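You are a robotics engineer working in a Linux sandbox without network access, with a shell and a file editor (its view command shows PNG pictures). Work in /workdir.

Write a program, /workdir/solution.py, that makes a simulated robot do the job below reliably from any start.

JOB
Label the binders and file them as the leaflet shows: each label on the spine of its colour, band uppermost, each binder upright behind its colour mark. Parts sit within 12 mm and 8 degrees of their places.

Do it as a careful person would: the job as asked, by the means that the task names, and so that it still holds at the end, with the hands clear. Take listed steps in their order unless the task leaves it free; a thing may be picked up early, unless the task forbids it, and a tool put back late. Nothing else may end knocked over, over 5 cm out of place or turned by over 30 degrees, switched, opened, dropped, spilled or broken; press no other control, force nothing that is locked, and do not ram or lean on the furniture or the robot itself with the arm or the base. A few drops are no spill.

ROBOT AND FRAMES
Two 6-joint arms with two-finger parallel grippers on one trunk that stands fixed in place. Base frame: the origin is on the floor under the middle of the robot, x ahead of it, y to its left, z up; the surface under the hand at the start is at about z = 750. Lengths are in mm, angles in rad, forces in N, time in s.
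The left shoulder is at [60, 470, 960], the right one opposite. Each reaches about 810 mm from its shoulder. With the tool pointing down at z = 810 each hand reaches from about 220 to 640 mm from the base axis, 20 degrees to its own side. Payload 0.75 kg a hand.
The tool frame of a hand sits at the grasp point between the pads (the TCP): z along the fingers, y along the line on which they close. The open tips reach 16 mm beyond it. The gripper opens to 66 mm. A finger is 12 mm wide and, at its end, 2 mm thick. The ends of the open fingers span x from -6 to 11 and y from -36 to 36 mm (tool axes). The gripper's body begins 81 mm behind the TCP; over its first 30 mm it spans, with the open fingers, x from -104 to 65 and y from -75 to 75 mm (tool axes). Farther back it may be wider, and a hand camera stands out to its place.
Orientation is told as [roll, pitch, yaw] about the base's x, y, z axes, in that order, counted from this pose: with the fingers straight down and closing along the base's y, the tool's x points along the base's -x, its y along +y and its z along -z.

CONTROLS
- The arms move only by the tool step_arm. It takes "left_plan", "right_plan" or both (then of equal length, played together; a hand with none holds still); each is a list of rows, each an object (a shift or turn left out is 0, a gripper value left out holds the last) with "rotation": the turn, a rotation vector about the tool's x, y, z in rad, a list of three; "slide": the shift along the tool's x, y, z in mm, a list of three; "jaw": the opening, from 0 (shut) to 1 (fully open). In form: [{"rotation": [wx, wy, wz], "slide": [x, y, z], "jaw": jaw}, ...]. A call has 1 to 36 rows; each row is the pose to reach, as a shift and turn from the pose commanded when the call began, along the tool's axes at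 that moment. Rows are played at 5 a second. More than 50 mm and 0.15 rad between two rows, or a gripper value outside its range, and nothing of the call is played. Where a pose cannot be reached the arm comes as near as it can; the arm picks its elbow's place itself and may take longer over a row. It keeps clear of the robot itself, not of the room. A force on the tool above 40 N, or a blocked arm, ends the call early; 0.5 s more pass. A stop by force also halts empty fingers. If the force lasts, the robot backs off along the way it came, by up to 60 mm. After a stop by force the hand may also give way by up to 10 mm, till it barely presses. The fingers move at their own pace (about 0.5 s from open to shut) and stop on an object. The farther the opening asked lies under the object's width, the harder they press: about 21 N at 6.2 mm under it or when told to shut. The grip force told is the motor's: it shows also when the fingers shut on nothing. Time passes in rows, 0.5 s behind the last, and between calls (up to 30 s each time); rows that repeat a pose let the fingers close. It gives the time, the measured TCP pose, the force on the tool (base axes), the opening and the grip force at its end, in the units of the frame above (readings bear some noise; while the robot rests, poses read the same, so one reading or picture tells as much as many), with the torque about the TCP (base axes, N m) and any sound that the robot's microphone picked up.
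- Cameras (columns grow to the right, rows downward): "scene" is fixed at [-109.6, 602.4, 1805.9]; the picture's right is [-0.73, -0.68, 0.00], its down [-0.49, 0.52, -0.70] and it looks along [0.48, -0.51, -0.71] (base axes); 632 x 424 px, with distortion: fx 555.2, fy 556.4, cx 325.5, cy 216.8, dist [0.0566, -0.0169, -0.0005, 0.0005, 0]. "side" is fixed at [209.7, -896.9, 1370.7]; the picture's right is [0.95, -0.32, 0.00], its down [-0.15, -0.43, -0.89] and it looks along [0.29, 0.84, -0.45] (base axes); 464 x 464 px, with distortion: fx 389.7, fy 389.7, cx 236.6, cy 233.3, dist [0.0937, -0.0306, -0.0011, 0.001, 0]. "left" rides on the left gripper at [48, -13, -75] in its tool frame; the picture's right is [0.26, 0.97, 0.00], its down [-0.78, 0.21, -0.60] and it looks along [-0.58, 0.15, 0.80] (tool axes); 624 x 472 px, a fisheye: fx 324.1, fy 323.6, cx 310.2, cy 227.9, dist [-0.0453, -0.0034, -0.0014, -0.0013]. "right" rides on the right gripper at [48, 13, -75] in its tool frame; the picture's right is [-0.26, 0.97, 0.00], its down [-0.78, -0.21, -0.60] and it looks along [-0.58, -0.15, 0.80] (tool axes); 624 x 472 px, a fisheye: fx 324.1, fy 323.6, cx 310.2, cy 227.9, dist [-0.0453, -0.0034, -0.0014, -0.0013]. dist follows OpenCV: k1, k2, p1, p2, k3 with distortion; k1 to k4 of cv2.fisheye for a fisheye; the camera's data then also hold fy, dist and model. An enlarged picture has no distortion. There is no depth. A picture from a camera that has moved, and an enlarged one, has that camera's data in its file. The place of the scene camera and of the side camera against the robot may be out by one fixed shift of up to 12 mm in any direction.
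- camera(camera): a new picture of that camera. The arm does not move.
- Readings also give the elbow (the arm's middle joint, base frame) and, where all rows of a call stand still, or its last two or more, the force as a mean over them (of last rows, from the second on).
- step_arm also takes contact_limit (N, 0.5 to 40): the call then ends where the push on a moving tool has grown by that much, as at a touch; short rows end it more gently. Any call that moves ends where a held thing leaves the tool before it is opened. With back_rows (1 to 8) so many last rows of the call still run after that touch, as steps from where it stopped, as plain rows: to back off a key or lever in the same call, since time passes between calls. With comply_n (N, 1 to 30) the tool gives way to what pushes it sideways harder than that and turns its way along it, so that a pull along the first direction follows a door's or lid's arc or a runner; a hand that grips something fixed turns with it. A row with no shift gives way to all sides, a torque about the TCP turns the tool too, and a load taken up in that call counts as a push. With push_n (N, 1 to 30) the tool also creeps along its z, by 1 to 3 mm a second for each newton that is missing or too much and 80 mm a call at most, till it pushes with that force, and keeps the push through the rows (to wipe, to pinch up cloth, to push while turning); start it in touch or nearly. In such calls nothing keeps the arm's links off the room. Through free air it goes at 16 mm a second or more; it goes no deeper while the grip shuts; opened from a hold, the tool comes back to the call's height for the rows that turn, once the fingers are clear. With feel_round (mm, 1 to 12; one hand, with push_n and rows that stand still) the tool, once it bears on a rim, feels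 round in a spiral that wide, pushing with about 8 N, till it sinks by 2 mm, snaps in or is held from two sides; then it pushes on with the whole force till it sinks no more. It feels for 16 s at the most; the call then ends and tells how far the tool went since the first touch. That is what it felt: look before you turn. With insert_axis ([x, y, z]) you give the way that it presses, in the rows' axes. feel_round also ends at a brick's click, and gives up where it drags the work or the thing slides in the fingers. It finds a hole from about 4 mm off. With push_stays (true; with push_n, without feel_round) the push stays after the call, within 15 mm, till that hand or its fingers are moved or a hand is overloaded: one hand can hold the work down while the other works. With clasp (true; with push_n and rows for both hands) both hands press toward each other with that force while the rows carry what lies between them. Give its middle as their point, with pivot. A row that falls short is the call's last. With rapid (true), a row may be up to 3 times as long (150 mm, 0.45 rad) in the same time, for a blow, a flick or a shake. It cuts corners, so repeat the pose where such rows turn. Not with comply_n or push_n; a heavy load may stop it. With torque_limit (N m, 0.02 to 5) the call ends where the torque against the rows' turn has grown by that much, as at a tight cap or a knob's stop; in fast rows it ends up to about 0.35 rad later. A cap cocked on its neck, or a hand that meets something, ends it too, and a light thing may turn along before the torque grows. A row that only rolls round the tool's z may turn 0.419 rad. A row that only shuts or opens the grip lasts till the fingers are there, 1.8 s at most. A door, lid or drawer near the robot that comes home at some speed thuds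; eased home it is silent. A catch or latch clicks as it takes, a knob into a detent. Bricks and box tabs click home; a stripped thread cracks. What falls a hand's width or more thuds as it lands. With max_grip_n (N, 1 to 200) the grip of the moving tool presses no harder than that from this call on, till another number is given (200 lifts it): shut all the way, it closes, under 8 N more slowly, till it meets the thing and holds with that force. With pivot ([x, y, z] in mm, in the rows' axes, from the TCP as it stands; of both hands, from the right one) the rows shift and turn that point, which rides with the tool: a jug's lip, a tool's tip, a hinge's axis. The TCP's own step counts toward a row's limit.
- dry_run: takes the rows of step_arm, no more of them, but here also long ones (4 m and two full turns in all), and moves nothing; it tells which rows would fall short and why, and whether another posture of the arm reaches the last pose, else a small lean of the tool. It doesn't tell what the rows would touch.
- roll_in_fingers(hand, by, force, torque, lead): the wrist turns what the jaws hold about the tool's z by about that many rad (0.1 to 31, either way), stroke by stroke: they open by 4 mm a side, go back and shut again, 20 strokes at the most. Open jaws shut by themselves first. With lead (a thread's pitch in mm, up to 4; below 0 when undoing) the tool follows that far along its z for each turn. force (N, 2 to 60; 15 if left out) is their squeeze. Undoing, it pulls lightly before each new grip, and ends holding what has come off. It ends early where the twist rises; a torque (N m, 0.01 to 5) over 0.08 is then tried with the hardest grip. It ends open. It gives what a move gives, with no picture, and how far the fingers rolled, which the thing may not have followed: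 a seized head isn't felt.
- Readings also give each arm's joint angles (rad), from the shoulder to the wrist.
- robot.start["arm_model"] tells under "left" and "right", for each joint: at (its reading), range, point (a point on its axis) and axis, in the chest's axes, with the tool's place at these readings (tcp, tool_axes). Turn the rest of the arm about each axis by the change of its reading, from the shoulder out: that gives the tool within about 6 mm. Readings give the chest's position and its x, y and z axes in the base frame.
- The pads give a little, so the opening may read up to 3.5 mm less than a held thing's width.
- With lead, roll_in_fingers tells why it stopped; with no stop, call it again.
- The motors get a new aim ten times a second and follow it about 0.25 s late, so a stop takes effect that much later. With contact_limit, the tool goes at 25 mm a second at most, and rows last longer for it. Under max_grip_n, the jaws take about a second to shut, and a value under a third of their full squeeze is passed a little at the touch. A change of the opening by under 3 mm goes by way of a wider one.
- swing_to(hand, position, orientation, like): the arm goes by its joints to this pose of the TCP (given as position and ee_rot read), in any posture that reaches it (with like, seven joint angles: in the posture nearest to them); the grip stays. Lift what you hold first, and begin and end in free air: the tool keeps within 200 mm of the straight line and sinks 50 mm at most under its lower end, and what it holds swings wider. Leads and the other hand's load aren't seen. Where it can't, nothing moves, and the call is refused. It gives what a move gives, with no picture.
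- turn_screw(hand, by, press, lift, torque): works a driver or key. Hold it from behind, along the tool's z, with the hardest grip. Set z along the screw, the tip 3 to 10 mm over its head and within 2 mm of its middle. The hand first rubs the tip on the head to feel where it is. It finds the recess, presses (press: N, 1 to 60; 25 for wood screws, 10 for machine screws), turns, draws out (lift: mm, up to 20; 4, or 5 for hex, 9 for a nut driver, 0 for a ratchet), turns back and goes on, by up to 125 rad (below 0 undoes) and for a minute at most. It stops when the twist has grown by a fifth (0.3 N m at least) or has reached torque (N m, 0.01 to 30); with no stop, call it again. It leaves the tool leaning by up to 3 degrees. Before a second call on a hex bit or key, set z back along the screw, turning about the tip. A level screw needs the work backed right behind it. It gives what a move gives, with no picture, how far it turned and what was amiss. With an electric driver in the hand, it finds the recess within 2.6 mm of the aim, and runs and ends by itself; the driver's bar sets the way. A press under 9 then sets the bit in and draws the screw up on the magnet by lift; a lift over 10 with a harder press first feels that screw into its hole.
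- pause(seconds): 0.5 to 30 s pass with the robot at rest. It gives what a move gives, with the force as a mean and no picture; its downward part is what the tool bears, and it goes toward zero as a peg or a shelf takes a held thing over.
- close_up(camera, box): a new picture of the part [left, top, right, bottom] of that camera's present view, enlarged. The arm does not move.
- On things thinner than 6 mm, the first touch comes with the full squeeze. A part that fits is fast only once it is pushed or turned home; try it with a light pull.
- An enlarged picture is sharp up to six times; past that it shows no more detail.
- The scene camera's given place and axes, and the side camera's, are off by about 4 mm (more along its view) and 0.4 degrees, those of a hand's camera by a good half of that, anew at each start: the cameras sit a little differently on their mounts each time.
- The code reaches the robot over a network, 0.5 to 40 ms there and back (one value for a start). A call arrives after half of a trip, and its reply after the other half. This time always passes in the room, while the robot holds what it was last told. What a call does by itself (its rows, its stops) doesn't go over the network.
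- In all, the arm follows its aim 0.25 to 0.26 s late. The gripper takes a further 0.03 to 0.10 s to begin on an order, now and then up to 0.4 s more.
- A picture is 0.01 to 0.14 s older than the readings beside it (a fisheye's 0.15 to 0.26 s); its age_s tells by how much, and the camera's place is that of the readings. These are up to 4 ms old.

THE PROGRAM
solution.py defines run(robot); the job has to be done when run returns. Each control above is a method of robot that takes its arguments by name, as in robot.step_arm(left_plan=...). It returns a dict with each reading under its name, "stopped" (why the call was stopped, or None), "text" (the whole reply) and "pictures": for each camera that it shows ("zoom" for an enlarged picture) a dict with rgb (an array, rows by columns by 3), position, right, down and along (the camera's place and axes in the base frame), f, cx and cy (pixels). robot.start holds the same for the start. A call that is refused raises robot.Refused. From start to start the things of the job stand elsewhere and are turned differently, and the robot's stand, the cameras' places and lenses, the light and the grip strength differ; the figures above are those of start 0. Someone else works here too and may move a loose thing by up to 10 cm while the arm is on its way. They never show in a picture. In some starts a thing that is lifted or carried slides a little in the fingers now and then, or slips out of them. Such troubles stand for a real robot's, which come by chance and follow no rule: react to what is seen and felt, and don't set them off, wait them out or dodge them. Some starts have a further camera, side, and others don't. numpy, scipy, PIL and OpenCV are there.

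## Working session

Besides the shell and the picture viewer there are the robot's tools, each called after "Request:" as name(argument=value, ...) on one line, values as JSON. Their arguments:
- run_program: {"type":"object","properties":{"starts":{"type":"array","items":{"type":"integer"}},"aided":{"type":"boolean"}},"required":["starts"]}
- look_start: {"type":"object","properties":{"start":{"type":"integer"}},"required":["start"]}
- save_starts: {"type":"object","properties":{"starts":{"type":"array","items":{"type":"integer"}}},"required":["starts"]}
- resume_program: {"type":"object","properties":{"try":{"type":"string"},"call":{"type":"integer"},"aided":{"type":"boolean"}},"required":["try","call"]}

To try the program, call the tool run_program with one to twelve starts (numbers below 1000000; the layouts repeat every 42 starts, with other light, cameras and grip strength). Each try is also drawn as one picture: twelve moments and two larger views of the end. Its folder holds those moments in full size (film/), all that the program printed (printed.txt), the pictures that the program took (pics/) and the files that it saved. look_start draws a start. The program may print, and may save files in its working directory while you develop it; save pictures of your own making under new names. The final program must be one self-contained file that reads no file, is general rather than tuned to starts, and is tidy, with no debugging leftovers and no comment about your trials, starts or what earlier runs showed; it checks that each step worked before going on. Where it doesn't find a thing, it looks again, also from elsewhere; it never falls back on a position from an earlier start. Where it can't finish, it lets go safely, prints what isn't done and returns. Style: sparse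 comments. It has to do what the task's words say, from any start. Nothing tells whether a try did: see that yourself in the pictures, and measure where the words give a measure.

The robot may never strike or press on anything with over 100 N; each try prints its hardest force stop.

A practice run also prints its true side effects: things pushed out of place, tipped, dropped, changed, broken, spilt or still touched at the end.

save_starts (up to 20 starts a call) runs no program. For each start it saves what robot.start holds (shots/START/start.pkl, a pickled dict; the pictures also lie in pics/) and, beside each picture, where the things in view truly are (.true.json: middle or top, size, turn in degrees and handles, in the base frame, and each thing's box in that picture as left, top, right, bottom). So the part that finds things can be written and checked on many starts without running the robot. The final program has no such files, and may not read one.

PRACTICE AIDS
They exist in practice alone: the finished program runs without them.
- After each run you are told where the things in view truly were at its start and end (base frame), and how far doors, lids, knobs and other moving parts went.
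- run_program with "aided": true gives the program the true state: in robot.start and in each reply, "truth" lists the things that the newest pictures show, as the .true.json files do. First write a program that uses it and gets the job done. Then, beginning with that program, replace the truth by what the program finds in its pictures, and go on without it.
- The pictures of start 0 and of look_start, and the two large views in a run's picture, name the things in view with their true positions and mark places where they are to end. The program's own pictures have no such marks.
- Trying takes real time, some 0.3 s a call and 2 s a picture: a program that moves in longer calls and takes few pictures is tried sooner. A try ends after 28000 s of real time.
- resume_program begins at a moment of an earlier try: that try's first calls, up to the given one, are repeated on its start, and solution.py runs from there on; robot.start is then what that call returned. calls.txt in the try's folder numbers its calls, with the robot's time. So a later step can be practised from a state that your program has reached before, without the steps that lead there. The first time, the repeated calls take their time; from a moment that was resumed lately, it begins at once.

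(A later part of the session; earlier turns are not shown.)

```bash
cd /workdir; ls; wc -l src/*; cat mk.sh; cat src/10_base.py src/20_arm.py
```

```text
dev.py
exp1.py
fit_err.py
fit_finger.py
fit_servo.py
last.sh
mk.sh
montage.py
pics
runs
shots
solution.py
src
start0
survey.py
t_kin.py
t_plan.py
t_vis.py
v
  139 src/10_base.py
  165 src/20_arm.py
  186 src/30_vision.py
  103 src/40_things.py
  153 src/50_plan.py
  212 src/60_scene.py
  120 src/70_job.py
   31 src/90_dbg.py
  121 src/kin0.py
   73 src/vis0.py
 1303 total
cd /workdir; cat src/[1-8]0_*.py src/90_dbg.py ${1:-exp1.py} > solution.py; python3 -c "import solution" && wc -l solution.py
"""Labels six binders and files them in the holder, behind their colour marks."""
import cv2
import numpy as np
from scipy.optimize import linear_sum_assignment
from scipy.sparse.csgraph import dijkstra
from scipy.spatial.transform import Rotation

inv, norm = np.linalg.inv, np.linalg.norm
X, Y, Z = np.eye(3)
TABLE = 750.0


class Trouble(Exception):
    """A step did not work out."""


# ---------------------------------------------------------------- geometry

def pose(R=None, p=(0, 0, 0)):
    T = np.eye(4)
    if R is not None:
        T[:3, :3] = R
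    T[:3, 3] = p
    return T


def rot(axis, angle):
    angle = np.asarray(angle, float)
    i, j = (axis + 1) % 3, (axis + 2) % 3
    R = np.zeros(angle.shape + (3, 3))
    R[..., axis, axis] = 1
    R[..., i, i] = R[..., j, j] = np.cos(angle)
    R[..., j, i] = np.sin(angle)
    R[..., i, j] = -np.sin(angle)
    return R


def rotvec(T):
    return Rotation.from_matrix(T[..., :3, :3]).as_rotvec()


def shift(x=0, y=0, z=0):
    return pose(p=(x, y, z))


def flat(x, y, z, yaw):
    return pose(rot(2, yaw), (x, y, z))


def yaw_of(T):
    return np.arctan2(T[1, 0], T[0, 0])


def wrap(angle):
    return (angle + np.pi) % (2 * np.pi) - np.pi


def apply(T, points):
    moved = np.asarray(points, float) @ np.swapaxes(T[..., :3, :3], -1, -2)
    return moved + (T[:3, 3] if T.ndim == 2 else T[..., None, :3, 3])


def apart(A, B):
    return norm(A[:3, 3] - B[:3, 3]), norm(rotvec(inv(A) @ B))


def line_of_poses(A, B, step=15, turn=0.06):
    far, angle = apart(A, B)
    n = int(max(1, np.ceil(far / step), np.ceil(angle / turn)))
    spin = rotvec(inv(A) @ B)
    return [pose(A[:3, :3] @ Rotation.from_rotvec(spin * t).as_matrix(), A[:3, 3] + t * (B[:3, 3] - A[:3, 3]))
            for t in np.arange(1, n + 1) / n]


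DOWN = np.diag([-1.0, 1.0, -1.0])


def grasp(point, lean=0.0, flip=False):
    """Tool pose pointing down at a point, closing along y, its wrist leaning toward -x."""
    return pose(rot(1, -lean) @ rot(2, np.pi * flip) @ DOWN, point)


# -------------------------------------------------------------- kinematics

SHOULDER = {'left': np.array([60.0, 470, 960]), 'right': np.array([60.0, -470, 960])}
UPPER_ARM, FOREARM, HAND = np.array([59.5, 0, 300]), 300.0, 199.7
LOWEST = np.array([-1.9, -1.815, 0.2, -3.054, 0.15, -3.054])
HIGHEST = np.array([1.9, 1.2217, 3.1067, 3.054, 2.199, 3.054])


def chain(side, q):
    q = np.asarray(q, float)
    base = rot(2, q[..., 0])
    upper = base @ rot(1, q[..., 1])
    fore = base @ rot(1, q[..., 1] + q[..., 2])
    elbow = SHOULDER[side] + upper @ UPPER_ARM
    wrist = elbow + FOREARM * fore[..., 2]
    T = np.zeros(q.shape[:-1] + (4, 4))
    T[..., :3, :3] = fore @ rot(2, q[..., 3]) @ rot(1, q[..., 4]) @ rot(2, q[..., 5])
    T[..., :3, 3] = wrist + HAND * T[..., :3, 2]
    T[..., 3, 3] = 1
    return elbow, wrist, T


def fk(side, q):
    return chain(side, q)[2]


def ik(side, T):
    """Joint angles with the wrist bent forward; out of reach, the elbow comes out below its range."""
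    T = np.asarray(T, float)
    w = T[..., :3, 3] - HAND * T[..., :3, 2] - SHOULDER[side]
    length, offset = norm(UPPER_ARM), np.arctan2(UPPER_ARM[0], UPPER_ARM[2])
    c = ((w * w).sum(-1) - length ** 2 - FOREARM ** 2) / (2 * length * FOREARM)
    bend = np.arccos(np.clip(c, -1, 1)) - np.maximum(c - 1, 0)
    pan = np.arctan2(w[..., 1], w[..., 0])
    lift = (np.arctan2(np.hypot(w[..., 0], w[..., 1]), w[..., 2]) - offset
            - np.arctan2(FOREARM * np.sin(bend), length + FOREARM * np.cos(bend)))
    M = np.swapaxes(rot(2, pan) @ rot(1, lift + bend + offset), -1, -2) @ T[..., :3, :3]
    return np.stack([pan, lift, bend + offset, np.arctan2(M[..., 1, 2], M[..., 0, 2]),
                     np.arccos(np.clip(M[..., 2, 2], -1, 1)), np.arctan2(M[..., 2, 1], -M[..., 2, 0])], -1)


def slack(q):
    """How far the joints stay from the ends of their ranges."""
    return np.minimum(q - LOWEST - [0, 0, 0.1, 0, 0, 0], HIGHEST - q).min(-1)


def sag(q):
    """How far each joint gives under the upper arm, the forearm and the hand."""
    base = rot(2, q[0])
    fore = base @ rot(1, q[1] + q[2])
    rolled = fore @ rot(2, q[3])
    tool = rolled @ rot(1, q[4]) @ rot(2, q[5])
    axes = np.array([Z, base[:, 1], base[:, 1], fore[:, 2], rolled[:, 1], tool[:, 2]])
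    links = np.array([base @ rot(1, q[1]) @ UPPER_ARM / 306, fore[:, 2], tool[:, 2], tool[:, 0]])
    return (SAG * (axes @ np.cross(links, -Z).T)).sum(1)


# --------------------------------------------------------------------- arms

SAG = np.array([[0, 0, 0, 0], [21, 9, 4, 0], [0, 10.5, 3, 0], [0, 0, 9, 0], [0, 0, 6, -1.5], [0, 0, 0, -1.5]]) / 1000
FRICTION = np.array([4.3, 9.5, 7.5, 2.8, 2.0, 4.5]) / 1000
# The hand's error against the readings: a turn about each joint's axis, and a shift of the TCP.
FIRST_DOUBT = np.array([0.012, 0.01, 0.01, 0.055, 0.02, 0.04, 2.5, 2.5, 2.5])
DRIFT = np.array([0.002, 0.003, 0.003, 0.01, 0.01, 0.004, 1.5, 1.5, 2.0])


class Arm:
    """One soft arm: q are the motors' angles, poses are the hand's true ones as far as they are known."""

    def __init__(self, robot, side):
        self.robot, self.side = robot, side
        self.error, self.doubt = np.zeros(9), np.diag(FIRST_DOUBT ** 2)
        self.bias = np.zeros(6)
        self.mount = MOUNT[side]
        self.load = None
        self.take(robot.start)
        self.aim = fk(side, self.q - sag(self.q))

    def take(self, reply):
        name = self.side
        R = Rotation.from_euler('xyz', reply[name + '_ee_rot']).as_matrix() @ DOWN
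        self.q = ik(name, pose(R, reply[name + '_position']))
        self.opening = reply[name + '_opening']
        self.force = np.array(reply.get(name + '_mean force', reply[name + '_wrist_force']))
        self.reply = reply

    def fk(self, q, more=0):
        error = self.error + more
        T = fk(self.side, q + error[:6])
        T[..., :3, 3] = fk(self.side, q)[..., :3, 3] + error[6:]
        return T

    def ik(self, T):
        T = np.array(T, float)
        T[..., :3, 3] -= self.error[6:]
        q, want = ik(self.side, T), T.copy()
        for _ in range(2):
            read, true = fk(self.side, q)[..., :3, :3], fk(self.side, q + self.error[:6])[..., :3, :3]
            want[..., :3, :3] = read @ np.swapaxes(true, -1, -2) @ T[..., :3, :3]
            q = ik(self.side, want)
        return q

    @property
    def pose(self):
        return self.fk(self.q)

    @property
    def camera(self):
        return self.pose @ self.mount

    def anchor(self):
        """Makes the commanded pose known; for free air only."""
        angles = Rotation.from_matrix(self.aim[:3, :3] @ DOWN).as_euler('xyz')
        try:
            self.take(self.robot.swing_to(hand=self.side, position=self.aim[:3, 3].tolist(),
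                                          orientation=angles.tolist()))
            self.bias[:] = 0
        except self.robot.Refused:
            pass

    def send(self, aims, jaw=None, **options):
        """Plays commanded poses; returns whether all of them were played."""
        for first in range(0, len(aims), 36):
            rows = []
            for T in aims[first:first + 36]:
                D = inv(self.aim) @ T
                rows.append({'rotation': rotvec(D).tolist(), 'slide': D[:3, 3].tolist()})
                if jaw is not None:
                    rows[-1]['jaw'] = jaw / 66
            self.take(self.robot.step_arm(**{self.side + '_plan': rows}, **options))
            self.aim = T
            if self.reply['stopped']:
                self.aim = fk(self.side, self.q)
                return False
        return True

    def follow(self, path, step=40, turn=0.13, jaw=None, **options):
        """Goes through the given joint angles, allowing for sag and friction."""
        orders, last, pull = [ik(self.side, self.aim)], self.q, 0
        for q in path:
            pull = np.tanh((q - last) / 0.002 + pull)
            orders.append(np.clip(q - sag(q) - self.bias + FRICTION * pull, LOWEST + 0.02, HIGHEST - 0.02))
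            last = q
        change = min(1, 0.05 + np.abs(last - self.q).max())
        fade = np.r_[np.ones(6), np.full(3, 1 - 0.2 * change)]
        self.error = self.error * fade
        self.doubt = self.doubt * np.outer(fade, fade) + np.diag(DRIFT ** 2) * change
        return self.send(self.rows(np.array(orders), step, turn), jaw, **options)

    def rows(self, orders, step, turn):
        fine = np.vstack([orders[:1]] + [np.linspace(a, b, int(np.abs(b - a).max() / 0.004) + 2)[1:]
                                         for a, b in zip(orders, orders[1:])])
        T = fk(self.side, fine)
        along = np.cumsum(np.maximum.reduce([norm(np.diff(T[:, :3, 3], axis=0), axis=1) / step,
                                             norm(rotvec(inv(T[:-1]) @ T[1:]), axis=1) / turn,
                                             np.abs(np.diff(fine, axis=0)).max(1) / 0.2]))
        marks = np.linspace(0, along[-1], int(along[-1]) + 2)[1:]
        return list(T[1 + np.minimum(np.searchsorted(along, marks), len(along) - 1)])

    def slide(self, *poses, **options):
        """Moves the tool in straight lines."""
        way = [self.pose]
        for T in poses:
            way += line_of_poses(way[-1], T)
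        path = self.ik(way[1:])
        if slack(path).min() < -0.08 or np.abs(np.diff(np.vstack([self.q, path]), axis=0)).max() > 0.8:
            raise Trouble(f'the {self.side} arm does not reach there')
        return self.follow(path, **options)

    def settle(self, goal, within=1.0, tries=3, **options):
        """Moves to a pose nearby and works off what is left."""
        for _ in range(tries):
            far, angle = apart(self.pose, goal)
            if far < within and angle < within * 0.012:
                break
            if not self.slide(goal, **options):
                return False
            self.bias += 0.6 * np.clip(self.q - self.ik(goal), -0.02, 0.02)
        return True

    def jaw(self, opening, rows=1, **options):
        self.send([self.aim] * rows, opening, **options)
        return self.opening

    def view(self, fingers=False):
        self.take(self.robot.pause(seconds=0.5))
        view = View(self.robot.camera(camera=self.side)['pictures'][self.side])
        if not fingers:
            view.cover_fingers(self.mount, self.opening)
        if self.load is not None:
            view.cover(apply(inv(self.mount) @ self.load, BINDER_CORNERS))
        return view

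    def locate(self, view, guesses, edges, freedom, blockers=(), earlier=None, reaches=(14, 8, 4, 3)):
        """Fits a thing's place and the arm's error to a picture; with an earlier fit, the thing has not moved since."""
        spread, best = np.zeros((15, 15)), None
        if earlier is None:
            spread[9:, 9:] = np.diag(np.square(freedom))
        else:
            spread[:] = earlier.spread
            spread[6:9, 9:] = spread[9:, 6:9] = 0
            spread[9:12, 9:12] += np.eye(3)
        spread[:9, :9] = self.doubt
        for T in guesses:
            boxes = blockers(T) if callable(blockers) else blockers
            seen = edges[~hidden(self.camera[:3, 3], apply(T, edges[:, :3]), boxes)]
            if len(seen) < 12:
                continue
            fit = view.fit(seen, lambda x: inv(self.fk(self.q, x[:9]) @ self.mount) @ T @ nudged(x[9:]), spread, reaches)
            fit.place, fit.edges = T @ nudged(fit.x[9:]), seen
            fit.strain = fit.x[:9] @ inv(self.doubt) @ fit.x[:9]
            fit.merit = fit.count * fit.share - fit.strain / 2
            if best is None or fit.merit > best.merit:
                best = fit
        return best

    def believe(self, fit):
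        self.error, self.doubt = self.error + fit.x[:9], fit.spread[:9, :9] + np.diag(DRIFT ** 2) * 0.02
        self.last_fit = fit
        return fit.place
```

```bash
cd /workdir; cat src/30_vision.py src/40_things.py
```

```text
# ------------------------------------------------------------------- vision

MOUNT = {'left': pose(Rotation.from_rotvec(np.radians([-31.14, -23.97, 72.44])).as_matrix(), (47.7, -12.65, -75.5)),
         'right': pose(Rotation.from_rotvec(np.radians([-25.67, -33.35, 100.81])).as_matrix(), (47.7, 12.65, -75.5))}
TINTS = {'red': (40, 40, 24), 'orange': (54, 45, 57), 'yellow': (70, 55, 98), 'green': (48, 33, 153),
         'blue': (40, 46, 285), 'purple': (37, 44, 304), 'liner': (82, 38, 106)}
LAB = {name: np.array([light, chroma * np.cos(np.radians(hue)), chroma * np.sin(np.radians(hue))])
       for name, (light, chroma, hue) in TINTS.items()}
LAB['white'] = np.array([88.0, 0, 0])
BRIGHTER = X
FINGER = np.array([(8.2, 0, 15.3), (-0.7, 0, 15.3), (-27.4, 8.5, -45), (8.2, 5.6, 15.3), (16.6, 21.7, -25)])


def sample(image, pixels):
    shape, n = pixels.shape[:-1], pixels.size // 2
    padded = np.zeros((-(-n // 1000) * 1000, 2), 'f4')
    padded[:n] = pixels.reshape(-1, 2)
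    values = cv2.remap(image, padded.reshape(-1, 1000, 2), None, cv2.INTER_LINEAR)
    return values.reshape(len(padded), -1)[:n].reshape(shape + image.shape[2:])


def edge(a, b, outward, change, step=4.0, facing=(0, 0, 0)):
    """Samples of a line: place, direction, outward side, colour change outward, side it is seen from."""
    a, b = np.array(a, float), np.array(b, float)
    n = max(1, round(norm(b - a) / step))
    places = a + (np.arange(n)[:, None] + 0.5) / n * (b - a)
    return np.c_[places, np.tile(np.r_[(b - a) / norm(b - a), outward, change / norm(change), facing], (n, 1))]


def moved(T, edges):
    out = edges.copy()
    out[:, :3] = apply(T, edges[:, :3])
    for k in (3, 6, 12):
        out[:, k:k + 3] = edges[:, k:k + 3] @ T[:3, :3].T
    return out


def patch(xs, ys, zs, kind, weight):
    """Points at which a kind of colour is expected or, with a negative weight, not expected."""
    points = np.stack(np.meshgrid(xs, ys, zs), -1).reshape(-1, 3).astype(float)
    return points, kind, weight


def box(T, low, high):
    low, high = np.array(low, float), np.array(high, float)
    return T @ shift(*(low + high) / 2), (high - low) / 2


def hidden(eye, points, boxes):
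    out = np.zeros(len(points), bool)
    for T, half in boxes:
        start = apply(inv(T), eye)
        way = apply(inv(T), points) - start + 1e-9
        a, b = (-half - start) / way, (half - start) / way
        out |= np.maximum(np.minimum(a, b).max(1), 0) < np.minimum(np.maximum(a, b).min(1), 1)
    return out


class View:
    """A picture of a hand camera; points are given in the camera's frame."""

    def __init__(self, picture):
        self.lens = picture
        self.lab = cv2.GaussianBlur(cv2.cvtColor(picture['rgb'].astype('f4') / 255, cv2.COLOR_RGB2Lab), (0, 0), 0.7)
        self.clear = np.zeros(self.lab.shape[:2], 'u1')
        cv2.circle(self.clear, (int(picture['cx']), int(picture['cy'])), 305, 1, -1)
        self.clear[:4] = self.clear[-4:] = self.clear[:, :4] = self.clear[:, -4:] = 0

    def project(self, points):
        x, y, z = np.moveaxis(points, -1, 0)
        r = np.hypot(x, y) + 1e-9
        angle, k = np.minimum(np.arctan2(r, z), 1.4), self.lens['dist']
        a2 = angle * angle
        scale = angle * (1 + a2 * (k[0] + a2 * (k[1] + a2 * (k[2] + a2 * k[3])))) / r
        return np.stack([self.lens['f'] * x * scale + self.lens['cx'], self.lens['fy'] * y * scale + self.lens['cy']], -1)

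    def cover(self, corners):
        """Leaves out what lies behind a convex body."""
        i, j = np.triu_indices(len(corners), 1)
        pixels = self.project(np.linspace(corners[i], corners[j], 9).reshape(-1, 3))
        hull = cv2.convexHull(pixels.round().astype('i4'))
        cv2.fillConvexPoly(self.clear, hull, 0)
        cv2.polylines(self.clear, [hull], True, 0, 9)

    def cover_fingers(self, mount, opening):
        for side in (1, -1):
            for part in (np.vstack([FINGER, (17, 4, -25), (-27, 27, -45)]),
                         np.array([(x, y, z) for x, z in ((17, -33), (24, -46), (28, -66), (-26, -45), (-26, -68))
                                   for y in (7, 30)], float)):
                self.cover(apply(inv(mount), (part + (0, opening / 2, 0)) * (1, side, 1)))

    def likeness(self, kind):
        light, a, b = np.moveaxis(self.lab, -1, 0)
        chroma = np.hypot(a, b)
        if kind == 'dark':
            usual = np.percentile(light[self.clear > 0], 75)
            return np.clip((0.68 - light / usual) / 0.2, 0, 1) * np.clip((18 - chroma) / 6, 0, 1)
        off = wrap(np.arctan2(b, a) - np.radians(TINTS[kind][2]))
        width = np.radians({'blue': 13, 'purple': 13, 'green': 28}.get(kind, 20))
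        return np.clip((chroma - 11) / 9, 0, 1) * np.exp(-(off / width) ** 4)

    def search(self, camera, patches, guesses, grain, keep=4):
        """The best few of many places (x, y, z, yaw) of a level thing, each refined, by its colours."""
        distance = np.median(norm(guesses[:, :3] - camera[:3, 3], axis=1))
        signs = {kind: ((2 * self.likeness(kind) - 1) * self.clear).astype('f4') for _, kind, _ in patches}
        random = np.random.default_rng(0)

        def score(places, blur):
            maps = {k: cv2.GaussianBlur(m, (0, 0), max(0.6, blur * self.lens['f'] / distance)) for k, m in signs.items()}
            T = np.tile(np.eye(4, dtype='f4'), (len(places), 1, 1))
            T[:, :3, :3], T[:, :3, 3] = rot(2, places[:, 3]), places[:, :3]
            T = inv(camera).astype('f4') @ T
            return sum(weight * sample(maps[kind], self.project(apply(T, points).astype('f4'))).mean(1)
                       for points, kind, weight in patches)

        scores, best = np.concatenate([score(part, grain / 3) for part in np.array_split(guesses, len(guesses) // 8000 + 1)]), []
        for _ in range(keep):
            best.append(guesses[np.argmax(scores)])
            near = norm(guesses[:, :2] - best[-1][:2], axis=1) < 2.1 * grain
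            scores[near & (np.abs(wrap(guesses[:, 3] - best[-1][3])) < 0.5)] = -9
        best = np.array(best)
        for spread in grain * 0.6 ** np.arange(1, 6):
            tries = best[:, None] + random.normal(size=(keep, 150, 4)) * spread * [1, 1, 0.6, 0.01]
            tries[:, 0] = best
            scores = score(tries.reshape(-1, 4), spread / 3).reshape(keep, -1)
            best = tries[np.arange(keep), scores.argmax(1)]
        return best[np.argsort(-scores.max(1))]

    def trace(self, T, edges, reach):
        """Where each edge sample shows: pixels, normals, which are in view and which were found."""
        points = apply(T, edges[:, :3])
        pixels = self.project(points)
        along, outward = (self.project(points + 0.2 * edges[:, k:k + 3] @ T[:3, :3].T) - pixels for k in (3, 6))
        normals = along[:, ::-1] * (-1, 1) / (norm(along, axis=1)[:, None] + 1e-9)
        normals *= np.sign((normals * outward).sum(1))[:, None]
        steps = np.arange(-reach - 1.5, reach + 1.6, 0.5)
        lines = pixels[:, None] + steps[:, None] * normals[:, None]
        colours = sample(self.lab, lines)
        change = colours[:, 4:] - colours[:, :-4]
        match = (change * edges[:, None, 9:12]).sum(2)
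        match *= np.clip(1.6 * match / (norm(change, axis=2) + 1e-6), 0, 1) * sample(self.clear, lines[:, 2:-2])
        steps = steps[2:-2]
        peak = np.argmax((np.sqrt(np.maximum(match, 0)) * np.exp(-0.5 * (steps / reach) ** 2))[:, 1:-1], 1) + 1
        before, top, after = (match[np.arange(len(peak)), peak + k] for k in (-1, 0, 1))
        offset = steps[peak] + 0.25 * np.clip((before - after) / np.minimum(before - 2 * top + after, -1e-6), -2, 2)
        shown = (sample(self.clear, pixels) > 0) & (((edges[:, 12:] @ T[:3, :3].T) * points).sum(1) <= 0)
        return pixels + offset[:, None] * normals, normals, shown, shown & (top > 2.5)

    def fit(self, edges, place, spread, reaches=(14, 8, 4, 3)):
        """Fits the numbers x, of covariance spread about 0, for which place(x) lays the edges on the picture."""
        x, prior = np.zeros(len(spread)), inv(spread)
        nudges = np.diag(np.sqrt(np.diag(spread))) * 1e-3
        for reach in reaches:
            targets, normals, shown, found = self.trace(place(x), edges, reach)

            def misses(values):
                return ((targets - self.project(apply(place(values), edges[:, :3]))) * normals).sum(1)

            for width in (reach / 1.5, reach / 3, reach / 4):
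                miss = misses(x)
                slope = np.stack([(miss - misses(x + n)) / n.sum() for n in nudges], 1)
                weights = found / (1 + (miss / width) ** 2) ** 2 / 6
                information = slope.T @ (slope * weights[:, None]) + prior
                x = x + np.linalg.solve(information, slope.T @ (weights * miss) - prior @ x)
        agree = found & (np.abs(misses(x)) < 1.3)
        return Fit(x, inv(information), shown, agree)


class Fit:
    def __init__(self, x, spread, shown, agree):
        self.x, self.spread, self.shown, self.agree = x, spread, shown, agree
        self.count = int(agree.sum())
        self.share = self.count / max(1, shown.sum())


def nudged(x):
    return pose(Rotation.from_rotvec(x[3:6]).as_matrix(), x[:3])


def finger_edges(opening):
    front, back, root, outer, flank = FINGER + (0, opening / 2, 0)
    return np.vstack([edge(a * mirror, b * mirror, np.multiply(out, mirror), BRIGHTER, step)
                      for mirror in ((1, 1, 1), (1, -1, 1))
                      for a, b, out, step in ((front, back, Z, 0.7), (back, root, -X, 3), (outer, flank, X, 1.5))])


# ------------------------------------------------------------------- things
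# Label: x toward its band. Block: x like the labels', origin in the middle of its top.
# Binder: x toward its top, z out of the spine, origin in the middle of the spine.
# Holder: slots side by side along x, marks toward -y, origin on the table.

LEAFLET_MARKS = ('red', 'blue', 'yellow', 'green', 'purple', 'orange')
BLOCK_TOP, SORTER_TOP, STAND_TOP = 810.3, 926.0, 918.0
LABEL_ON_SPINE = 39.3
BINDER_CORNERS = np.array([(x, y, z) for x in (-111, 111) for y in (-12, 12) for z in (-168, 0)], float)
DIVIDER = np.array([(-92, 38), (-48, 42), (-23, 50), (-6.5, 62), (4, 80), (23, 140), (31, 167), (39, 183),
                    (52, 190), (92, 190)], float)


def outline(x0, x1, y0, y1, change, sides='-x +x -y +y', step=3.0, trim=2):
    lines = {'-x': ((x0, y0 + trim, 0), (x0, y1 - trim, 0), -X), '+x': ((x1, y0 + trim, 0), (x1, y1 - trim, 0), X),
             '-y': ((x0 + trim, y0, 0), (x1 - trim, y0, 0), -Y), '+y': ((x0 + trim, y1, 0), (x1 - trim, y1, 0), Y)}
    return np.vstack([edge(*lines[side], change, step) for side in sides.split()])


def label_place(k):
    return shift(-25.3, (k - 2.5) * 36.3)


def field_edges(colour, step=3.0):
    return outline(-31.8, 15, -7.7, 7.7, LAB[colour] - LAB['white'] - 15 * BRIGHTER, step=step, trim=1.5)


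def label_edges(colour):
    return np.vstack([field_edges(colour), outline(15, 33, -9, 9, LAB['liner'] - LAB[colour], '+x -y +y')])


def block_edges(labels):
    paler = np.array([-0.5, 0.3, -1])
    parts = [outline(-32, 32, -114, 114, paler, '+x -y +y', 5)]
    parts += [edge((-32, y - 6, 0), (-32, y + 6, 0), -X, paler - BRIGHTER, 3) for y in np.arange(-3, 4) * 36.3]
    return np.vstack(parts + [moved(label_place(k), label_edges(colour)) for colour, k in labels.items()])


def block_patches(labels):
    gaps, rows = np.arange(-3, 4) * 36.3, (np.arange(6) - 2.5) * 36.3
    parts = [patch([-22, -5], gaps, 0, 'liner', 1), patch(20, np.arange(-105, 106, 30), 0, 'liner', 1),
             patch([-42, 42], gaps, 0, 'liner', -0.7), patch([-20, 0, 20], [-124, 124], 0, 'liner', -0.4),
             patch(-32.5, gaps, -35, 'dark', 0.4)]
    taken = rows[list(labels.values())] if labels else rows
    return parts + [patch([-26, -16], taken, 0, 'liner', -0.1 * len(taken))]


def spine_edges(colour):
    tint = LAB[colour] * (0, 1, 1)
    parts = [outline(-111, 111, -11, 11, -tint, '-y +y', 4), outline(-111, 111, -11, 11, -tint, '-x +x', 2)]
    for x in (2.3, 76.4):
        parts.append(outline(x - 0.6, x + 0.6, -6, 6, LAB[colour] - LAB['white'], '-x +x', 2, 1))
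    for angle in np.arange(16) * np.pi / 8:
        T = flat(-71, 0, 0, angle)
        parts.append(moved(T, edge((7, -1, 0), (7, 1, 0), X, LAB[colour] - LAB['white'])))
        parts.append(moved(T, edge((4.8, -1, 0), (4.8, 1, 0), X, BRIGHTER)))
    return np.vstack(parts)


def spine_patches(colour):
    return [patch([-102, -90, -55, -40, -25, -10, 90, 102], [-6, 6], 0, colour, 1), patch(-71, 0, 0, colour, -0.4),
            patch(np.arange(-90, 91, 30), [-19, 19], 0, colour, -0.6), patch([-120, 120], [-5, 5], 0, colour, -0.4)]


def binder_box(T, grow=0.0):
    return box(T, np.array([-111, -11, -168]) - grow, np.array([111, 11, 0]) + grow)


def slot_place(k):
    return pose(np.array([Z, -X, -Y]).T, ((k - 2.5) * 37, -84, 114))


def holder_edges():
    parts = []
    for k in range(7):
        for side in (-1, 1):
            x = (k - 3) * 37 + 1.5 * side
            outer = abs(x) > 112
            for (y0, z0), (y1, z1) in zip(DIVIDER, DIVIDER[1:]):
                parts.append(edge((x, y0, z0), (x, y1, z1), side * X, BRIGHTER * (1 if outer else -1),
                                  4 if outer else 8, -side * X * outer))
    for y, z in ((-92, 38), (92, 190)):
        out = np.sign(y) * Y
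        parts.append(edge((-110, y, z), (110, y, z), out, BRIGHTER, 4, -out))
        parts.append(edge((-110, y, 0), (110, y, 0), -Z, BRIGHTER, 6, out))
    for side in (-1, 1):
        parts.append(edge((112.5 * side, -90, 0), (112.5 * side, 90, 0), -Z, BRIGHTER, 6, side * X))
    return np.vstack(parts)


def holder_cores(T):
    return [box(T, (-110, 42, 2), (110, 90, 180)), box(T, (-110, 20, 2), (110, 90, 115)), box(T, (-110, -90, 2), (110, 90, 33))]


def holder_patches():
    """Its body is dark; just outside its outline, the part of each side that faces away is not."""
    rim = [(x, y, z) for x in (-105, 105) for y, z in DIVIDER[[0, 1, 3, 5, 8, 9]] * (0.92, 0.93)]
    body = rim + [(x, y, z) for x in (-100, -50, 0, 50, 100) for y, z in ((-84, 30), (84, 180), (84, 8), (0, 60))]
    beyond = [(x * 1.2, y, z) for x, y, z in rim] + [(x, y, z) for x in (-100, -50, 0, 50, 100) for y, z in ((-112, 40), (108, 195))]
    beyond += [(x, y, 0) for x in (-130, 130) for y in (-80, 0, 80)] + [(x, y, 0) for x in (-90, 0, 90) for y in (-110, 110)]
    return [(np.array(body, float), 'dark', 1), (np.array(beyond, float), 'dark', -0.75)]
```

```bash
cd /workdir; cat src/50_plan.py src/60_scene.py
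```

```text
# ----------------------------------------------------------------- planning

FINGER_BALLS = np.array([(3.5, 2, 11, 5), (2, 6, -2, 9), (0, 11, -18, 14), (-2, 17, -38, 20), (-2, 18, -62, 25)], float)
HAND_BALLS = np.array([(x, y, -93, 17) for x in (-22, 6) for y in (-60, -30, 0, 30, 60)]
                      + [(43, -12, -83, 25), (43, 12, -83, 25), (-60, 0, -122, 28), (-92, 0, -122, 28),
                         (0, 0, -125, 38), (0, 0, -160, 38), (0, 0, -200, 42)], float)
BINDER_BALLS = np.array([(x, 0, z, 12) for x in np.linspace(-103, 103, 8) for z in np.linspace(-160, -8, 6)])
ROOM = [box(np.eye(4), *span) for span in (
    ((-500, -1500, 0), (1500, 1500, TABLE)),
    ((-300, -650, 0), (182, 650, 835)),
    ((0, 410, 0), (125, 530, 1000)), ((0, -530, 0), (125, -410, 1000)),
    ((650, -320, 0), (1500, 900, 1040)), ((780, -320, 0), (1500, 900, 1200)),
    ((380, 560, 0), (1500, 1200, 830)),
    ((640, -1200, 0), (1500, -320, 900)), ((300, -1200, 0), (1500, -640, 900)), ((720, -1200, 0), (1500, -640, 1200)))]


def balls(arm, q, opening, load=None, fingers=True):
    """Balls that cover the forearm, the hand and the binder that it holds."""
    elbow, T = chain(arm.side, q)[0], arm.fk(q)
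    wrist = T[:, :3, 3] - HAND * T[:, :3, 2]
    local = [HAND_BALLS]
    if fingers:
        local += [(FINGER_BALLS + (0, opening / 2, 0, 0)) * (1, s, 1, 1) for s in (1, -1)]
    if load is not None:
        local.append(np.c_[apply(load, BINDER_BALLS[:, :3]), BINDER_BALLS[:, 3]])
    local = np.vstack(local)
    forearm = elbow[:, None] + (wrist - elbow)[:, None] * np.linspace(0.3, 0.85, 4)[:, None]
    return np.concatenate([apply(T, local[:, :3]), forearm], 1), np.r_[local[:, 3], [40] * 4]


def gaps(centres, radii, boxes):
    out = []
    for T, half in boxes:
        beyond = np.abs((centres - T[:3, 3]) @ T[:3, :3]) - half
        out.append((norm(np.maximum(beyond, 0), axis=-1) + np.minimum(beyond.max(-1), 0) - radii).min(-1))
    return np.stack(out, -1)


def comfort(arm, poses, boxes, opening=30, load=None, fingers=True):
    """Above 0 where the arm can go through the poses, and the higher the more room it has."""
    q = arm.ik(poses)
    room = min(slack(q).min() / 0.35, (q[:, 4].min() - 0.25) / 0.3)
    if room < 0 or (len(q) > 1 and np.abs(np.diff(q, axis=0)).max() > 2.5):
        return min(room, -0.01)
    return min(room, gaps(*balls(arm, q, opening, load, fingers), boxes).min() / 25, 1.0)


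def route(arm, goal, boxes, margin=28):
    """Joint angles that lead clear of the boxes to the goal, with a carried binder hanging from the grip."""
    ends = np.array([arm.q, goal])
    end_poses = arm.fk(ends)

    def measures(q):
        room = gaps(*balls(arm, q, arm.opening, arm.load), boxes)
        if arm.load is None:
            return room
        lever = arm.fk(q)[:, :3, :3] @ apply(arm.load, (0, 0, -84))
        return np.c_[room, margin + 45 - norm(lever[:, :2], axis=1)]

    at_ends = measures(ends)

    def free(q):
        away = norm(arm.fk(q)[:, None, :3, 3] - end_poses[:, :3, 3], axis=2) + 60 * np.abs(q[:, None] - ends).max(2)
        needed = np.minimum(margin, (at_ends - 3 + 0.15 * np.maximum(away[..., None] - 20, 0)).min(1))
        return (measures(q) >= needed).all(1)

    def passable(a, b):
        return free(np.linspace(a, b, int(np.abs(b - a).max() / 0.04) + 2)).all()

    if passable(*ends):
        return [goal]
    random, nodes, blocked = np.random.default_rng(1), ends, {(0, 1)}
    for scatter in (50, 90, 130, 170):
        t = np.clip(random.uniform(-0.2, 1.2, (400, 1)), 0, 1)
        T = arm.fk(ends[0] + t * (ends[1] - ends[0]))
        spun = rot(2, random.normal(size=200) * scatter / 70) @ end_poses[(t[:200, 0] > 0.5).astype(int), :3, :3]
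        T[:200, :3, :3] = spun
        T[:, :3, 3] += (random.normal(size=(400, 3)) * (0.7, 0.7, 0.8) + (-0.2, 0, 0.8)) * scatter
        q = arm.ik(T)
        q = q[slack(q) > 0.08]
        nodes = np.vstack([nodes, random.permutation(q[free(q)])[:70]])
        cost = (np.abs(nodes[:, None] - nodes) * (2.5, 2.2, 1.8, 1, 1.2, 1)).max(2) + 0.12
        for _ in range(250):
            for a, b in blocked:
                cost[a, b] = cost[b, a] = 0
            before = dijkstra(cost, indices=0, return_predecessors=True)[1]
            if before[1] < 0:
                break
            way = [1]
            while way[0]:
                way.insert(0, before[way[0]])
            bad = {(a, b) for a, b in zip(way, way[1:]) if not passable(nodes[a], nodes[b])}
            if not bad:
                return list(nodes[way[1:]])
            blocked |= bad
    raise Trouble(f'the {arm.side} arm finds no free way')


def viewpoint(arm, points, boxes, distance, avoid=(), seed=0):
    """A tool pose from which the open hand's camera sees the points, away from the given places."""
    random, middle, n = np.random.default_rng(seed), points.mean(0), 1500
    toward = np.c_[random.normal(size=(n, 2)) * 0.4, -np.ones(n)]
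    toward /= norm(toward, axis=1)[:, None]
    across = np.cross(toward, rot(2, random.uniform(-np.pi, np.pi, n))[:, 0])
    across /= norm(across, axis=1)[:, None]
    T = np.tile(np.eye(4), (n, 1, 1))
    T[:, :3, :3] = np.stack([np.cross(across, toward), across, toward], -1) @ rot(1, random.uniform(0.15, 0.45, n))
    T[:, :3, 3] = middle - toward * distance * random.uniform(0.9, 1.15, (n, 1)) - T[:, :3, :3] @ arm.mount[:3, 3]
    q = arm.ik(T)
    usable = (slack(q) > 0.15) & (q[:, 4] > 0.4) & (gaps(*balls(arm, q, 66), boxes).min(1) > 30)
    T, q = T[usable], q[usable]
    if not len(T):
        raise Trouble(f'the {arm.side} hand finds no place to look from')
    view = View(arm.robot.start['pictures'][arm.side])
    view.cover_fingers(arm.mount, 66)
    shown = sample(view.clear, view.project(apply(inv(T @ arm.mount), points))).mean(1)
    score = shown - 0.08 * np.abs(q - arm.q).max(1)
    for k, tool in enumerate(T):
        score[k] -= hidden(apply(tool, arm.mount[:3, 3]), points[::4], boxes[len(ROOM):]).mean()
    for place in avoid:
        score += np.minimum(norm(T[:, :2, 3] - place[:2, 3], axis=1), 0.7 * distance) / distance
    return T[np.argmax(score)]


TOP_EDGE = pose(np.array([-Z, Y, X]).T, (111, 0, -84))
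TIP = shift(-3.7, 0, -15.3)


def spine_grip(lean):
    return grasp((0, 0, -23), lean) @ TIP


def label_grip(lean):
    return grasp((-19, 0, -3.5), lean) @ TIP


def top_grip(along, lean, flip):
    return TOP_EDGE @ grasp((along, 0, -28), lean, flip) @ TIP


def tipped(binder, angle):
    """A binder on the table, turned from spine up toward upright about its lower hole-end corner."""
    return binder @ shift(-111, 0, -168) @ pose(rot(1, -angle)) @ shift(111, 0, 168)


ENTRIES = ([(-110, 85), (-45, 68), (0, 58)], [(-90, 170), (-40, 110), (0, 58)], [(0, 220), (0, 140), (0, 58)],
           [(-200, 85), (-85, 75), (0, 58)], [(0, 250), (0, 140), (0, 58)])


def entry_poses(holder, k, entry):
    return [holder @ shift(0, y, z) @ slot_place(k) for y, z in entry + [(0, 0)]]


# -------------------------------------------------------------------- scene

SURVEYS = {
    'binders': [(370, 280, 1190, 0, 0.1), (370, 180, 1180, 0, 0.1), (370, 400, 1180, 0, 0.1), (300, 300, 1130, 0, 0.35)],
    'block': [(340, -90, 1100, 0.3, 0.05), (330, -30, 1090, 0.3, 0.0), (380, -180, 1120, 0.2, 0.2)],
    'holder': [(370, -400, 1220, 0, 0.2), (380, -330, 1210, 0, 0.25), (400, -490, 1210, 0, 0.25), (300, -400, 1150, 0, 0.3)]}
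REST = {'left': grasp((330, 430, 1170), 0.2), 'right': grasp((330, -470, 1180), 0.2)}


def grid(xs, ys, z, yaws):
    return np.stack(np.meshgrid(xs, ys, z, yaws), -1).reshape(-1, 4)


def around(T, far, grain, turn, turn_step):
    steps, turns = np.arange(-far, far + 1, grain), np.arange(-turn, turn + 1e-6, turn_step)
    return grid(T[0, 3] + steps, T[1, 3] + steps, T[2, 3], yaw_of(T) + turns)


def level(T, z):
    return flat(T[0, 3], T[1, 3], z, yaw_of(T))


class Scene:
    """Where things are, as the hand cameras last showed them."""

    def __init__(self, robot):
        self.robot = robot
        self.arms = {side: Arm(robot, side) for side in SHOULDER}
        self.left, self.right = self.arms['left'], self.arms['right']
        self.block = self.holder = self.sorter = None
        self.binders, self.labels, self.filed = {}, {}, set()
        self.marks = {colour: k for k, colour in enumerate(LEAFLET_MARKS)}

    def obstacles(self, without=()):
        boxes = list(ROOM)
        if self.sorter is not None and 'sorter' not in without:
            boxes.append(box(self.sorter, (-90, -142, 0), (90, 142, 50)))
        if self.block is not None and 'block' not in without:
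            boxes += [box(self.block, (-33, -115, -60), (33, 115, 0)), box(self.block, (-59, -100, -2), (0, 100, 0))]
        if self.holder is not None and 'holder' not in without:
            boxes += [box(self.holder, (-112.5, y, 0), (112.5, 92, z)) for y, z in ((-92, 48), (-23, 80), (4, 140), (23, 190))]
        boxes += [binder_box(T) for colour, T in self.binders.items() if colour not in without and colour not in self.filed]
        return boxes + [binder_box(self.slot(colour), 3) for colour in self.filed if colour not in without]

    def slot(self, colour):
        return self.holder @ slot_place(self.marks[colour])

    def go(self, arm, goal, jaw=None, without=()):
        other = self.right if arm is self.left else self.left
        boxes = self.obstacles(without)
        centres, radii = balls(other, other.q[None], other.opening)
        boxes += [box(shift(*c), -np.full(3, r), np.full(3, r)) for c, r in zip(centres[0, 9:], radii[9:])]
        q = arm.ik(goal)
        if slack(q) < -0.08:
            raise Trouble(f'the {arm.side} arm does not reach there')
        pace = (40, 0.13) if arm.load is None else (30, 0.1)
        if not arm.follow(route(arm, q, boxes), *pace, jaw=jaw):
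            raise Trouble(f'the {arm.side} arm was stopped: {arm.reply["stopped"]}')

    def rest(self, arm):
        if apart(arm.pose, REST[arm.side])[0] > 60:
            self.go(arm, REST[arm.side])

    def survey_views(self, arm, thing):
        for x, y, z, yaw, lean in SURVEYS[thing]:
            self.go(arm, flat(x, y, z, yaw) @ grasp((0, 0, 0), lean), jaw=66)
            yield arm.view()

    def calibrate(self, arm):
        """Finds how the camera sits on the hand from the outline of the open fingers."""
        side, best = arm.side, None
        for x, y, yaw in ((300, 330, 0.9), (290, 230, 1.2), (300, 420, 0.0)):
            sign = 1 if side == 'left' else -1
            self.go(arm, flat(x, sign * y, 1080, -sign * yaw) @ grasp((0, 0, 0), -0.3), jaw=66)
            fit = arm.view(fingers=True).fit(finger_edges(arm.opening), lambda x: inv(MOUNT[side] @ nudged(x)),
                                             np.diag(np.square([2, 2, 3, 0.004, 0.004, 0.004])), (22, 12, 6, 3))
            DBG('mount', side, fit.x[:3], round(fit.share, 2))
            if best is None or fit.share > best.share:
                best = fit
            if best.share > 0.8:
                break
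        arm.mount = MOUNT[side] @ nudged(best.x)

    def blockers(self, without=()):
        boxes = [binder_box(T, -1) for colour, T in self.binders.items() if colour not in without and colour not in self.filed]
        return boxes + [binder_box(self.slot(colour), 5) for colour in self.filed if colour not in without]

    def see_binder(self, arm, view, colour, height, places=None):
        """Looks for a binder that stands spine up: where it was, then around there."""
        edges, was = spine_edges(colour), self.binders.get(colour)
        freedom = (25, 15, 0.7, 0.03, 0.004, 0.08)
        for wide in (False, True):
            if wide:
                places = around(was, 120, 8, 0.6, 0.075) if places is None else places
                found = view.search(arm.camera, spine_patches(colour), places, 8)
                guesses = [flat(*place[:2], height, place[3]) for place in found]
            else:
                guesses = [] if was is None else [level(was, height)]
            fit = arm.locate(view, guesses, edges, freedom, self.blockers((colour,)))
            if fit is None:
                continue
            ring = norm(fit.edges[:, :2] - (-71, 0), axis=1) < 8
            across = fit.agree[np.abs(fit.edges[:, 4]) > 0.5].sum()
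            DBG('binder', colour, wide, fit.count, round(fit.share, 2), fit.agree[ring].sum(), across, round(fit.strain), view=view, fit=fit, arm=arm, name=colour + ' binder')
            if fit.count >= 45 and fit.share > 0.6 and across >= 8 and (was is not None or fit.agree[ring].sum() >= 14):
                self.binders[colour] = level(arm.believe(fit), height)
                return True
        return False

    def find_binders(self, colours):
        places = grid(np.arange(330, 660, 8), np.arange(20, 620, 8), SORTER_TOP, np.arange(-0.8, 0.81, 0.08))
        missing = list(colours)
        for colour in colours:
            self.binders.pop(colour, None)
        for view in self.survey_views(self.left, 'binders'):
            missing = [c for c in missing if not self.see_binder(self.left, view, c, SORTER_TOP, places)]
            if not missing:
                break
        return missing

    def read_labels(self, arm, view, block):
        """Which colour lies in which of the block's rows."""
        colours = list(LEAFLET_MARKS)
        bands = np.array([apply(block @ label_place(k), patch([20, 24, 28], [-4, 0, 4], 0, '', 0)[0]) for k in range(6)])
        pixels = view.project(apply(inv(arm.camera), bands))
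        seen = np.median(sample(view.lab, pixels), axis=1)
        misfit = np.abs(wrap(np.arctan2(seen[:, 2], seen[:, 1])[:, None] - np.radians([TINTS[c][2] for c in colours])))
        shown = sample(view.clear, pixels).all(1)
        rows, picks = linear_sum_assignment(misfit ** 2 * shown[:, None])
        if shown.sum() >= 5 and misfit[rows, picks][shown].max() < 0.45:
            return {colours[j]: k for k, j in zip(rows, picks)}
        return None

    def see_block(self, arm, view, places=None, earlier=None):
        for wide in (False, True):
            if wide:
                places = around(self.block, 120, 8, 0.6, 0.075) if places is None else places
                found = view.search(arm.camera, block_patches(self.labels), places, 8)
                guesses = [flat(*place[:2], BLOCK_TOP, place[3]) for place in found]
            else:
                guesses = [] if self.block is None else [self.block]
            labels = self.labels
            if self.block is None and wide:
                labels = self.read_labels(arm, view, flat(*found[0]))
                if labels is None:
                    return False
            fit = arm.locate(view, guesses, block_edges(labels), (20, 20, 0.3, 0.002, 0.002, 0.08), self.blockers(),
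                             None if wide else earlier)
            if fit is None:
                continue
            DBG('block', wide, fit.count, round(fit.share, 2), round(fit.strain), view=view, fit=fit, arm=arm, name='label block')
            if fit.count >= 50 and fit.share > 0.6:
                self.block, self.labels = level(arm.believe(fit), BLOCK_TOP), labels
                return True
        return False

    def find_block(self):
        places = grid(np.arange(300, 690, 8), np.arange(-300, 200, 8), BLOCK_TOP, np.arange(-1.0, 1.01, 0.08))
        if not any(self.see_block(self.right, view, places) for view in self.survey_views(self.right, 'block')):
            raise Trouble('the label block is not to be seen')

    def look_at(self, arm, points, distance, see, avoid=()):
        """Tries one viewpoint after another until see(view) succeeds."""
        tried = list(avoid)
        for attempt in range(3):
            tried.append(viewpoint(arm, points, self.obstacles(), distance * (1 + 0.2 * attempt), tried, attempt))
            self.go(arm, tried[-1], jaw=66)
            if see(arm.view()):
                return True
        return False

    def look_at_block(self, arm, avoid=(), earlier=None):
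        points = apply(self.block, patch([-50, -15, 25], np.linspace(-105, 105, 7), 1, '', 0)[0])
        if not self.look_at(arm, points, 300, lambda view: self.see_block(arm, view, earlier=earlier), avoid):
            self.find_block()

    def align(self, arm):
        """Sees the block from two places, which tells how the hand is turned against the readings."""
        for _ in range(3):
            self.look_at_block(arm, [arm.pose], arm.last_fit)
            DBG('error', arm.side, arm.error * np.r_[[1000] * 6, 1, 1, 1], np.sqrt(np.diag(arm.doubt))[5] * 1000)
            if arm.doubt[5, 5] < 0.02 ** 2:
                break

    def see_holder(self, view, places=None):
        arm, edges = self.right, holder_edges()
        for wide in (False, True):
            if wide:
                places = around(self.holder, 120, 12, 0.6, 0.1) if places is None else places
                found = view.search(arm.camera, holder_patches(), places, 12, keep=12)
                guesses = [flat(*place[:2], TABLE, place[3]) for place in found]
            else:
                guesses = [] if self.holder is None else [self.holder]

            def blockers(T):
                return holder_cores(T) + [binder_box(T @ slot_place(self.marks[c]), 6) for c in self.filed]

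            fit = arm.locate(view, guesses, edges, (20, 20, 0.3, 0.002, 0.002, 0.08), blockers)
            if fit is None:
                continue
            DBG('holder', wide, fit.count, round(fit.share, 2), round(fit.strain), view=view, fit=fit, arm=arm, name='binder holder')
            if fit.count >= 70 and fit.share > 0.62:
                self.holder = level(arm.believe(fit), TABLE)
                return True
        return False

    def find_holder(self):
        places = grid(np.arange(350, 760, 12), np.arange(-640, -190, 12), TABLE, np.arange(-np.pi, np.pi, 0.13))
        if not any(self.see_holder(view, places) for view in self.survey_views(self.right, 'holder')):
            raise Trouble('the holder is not to be seen')
```

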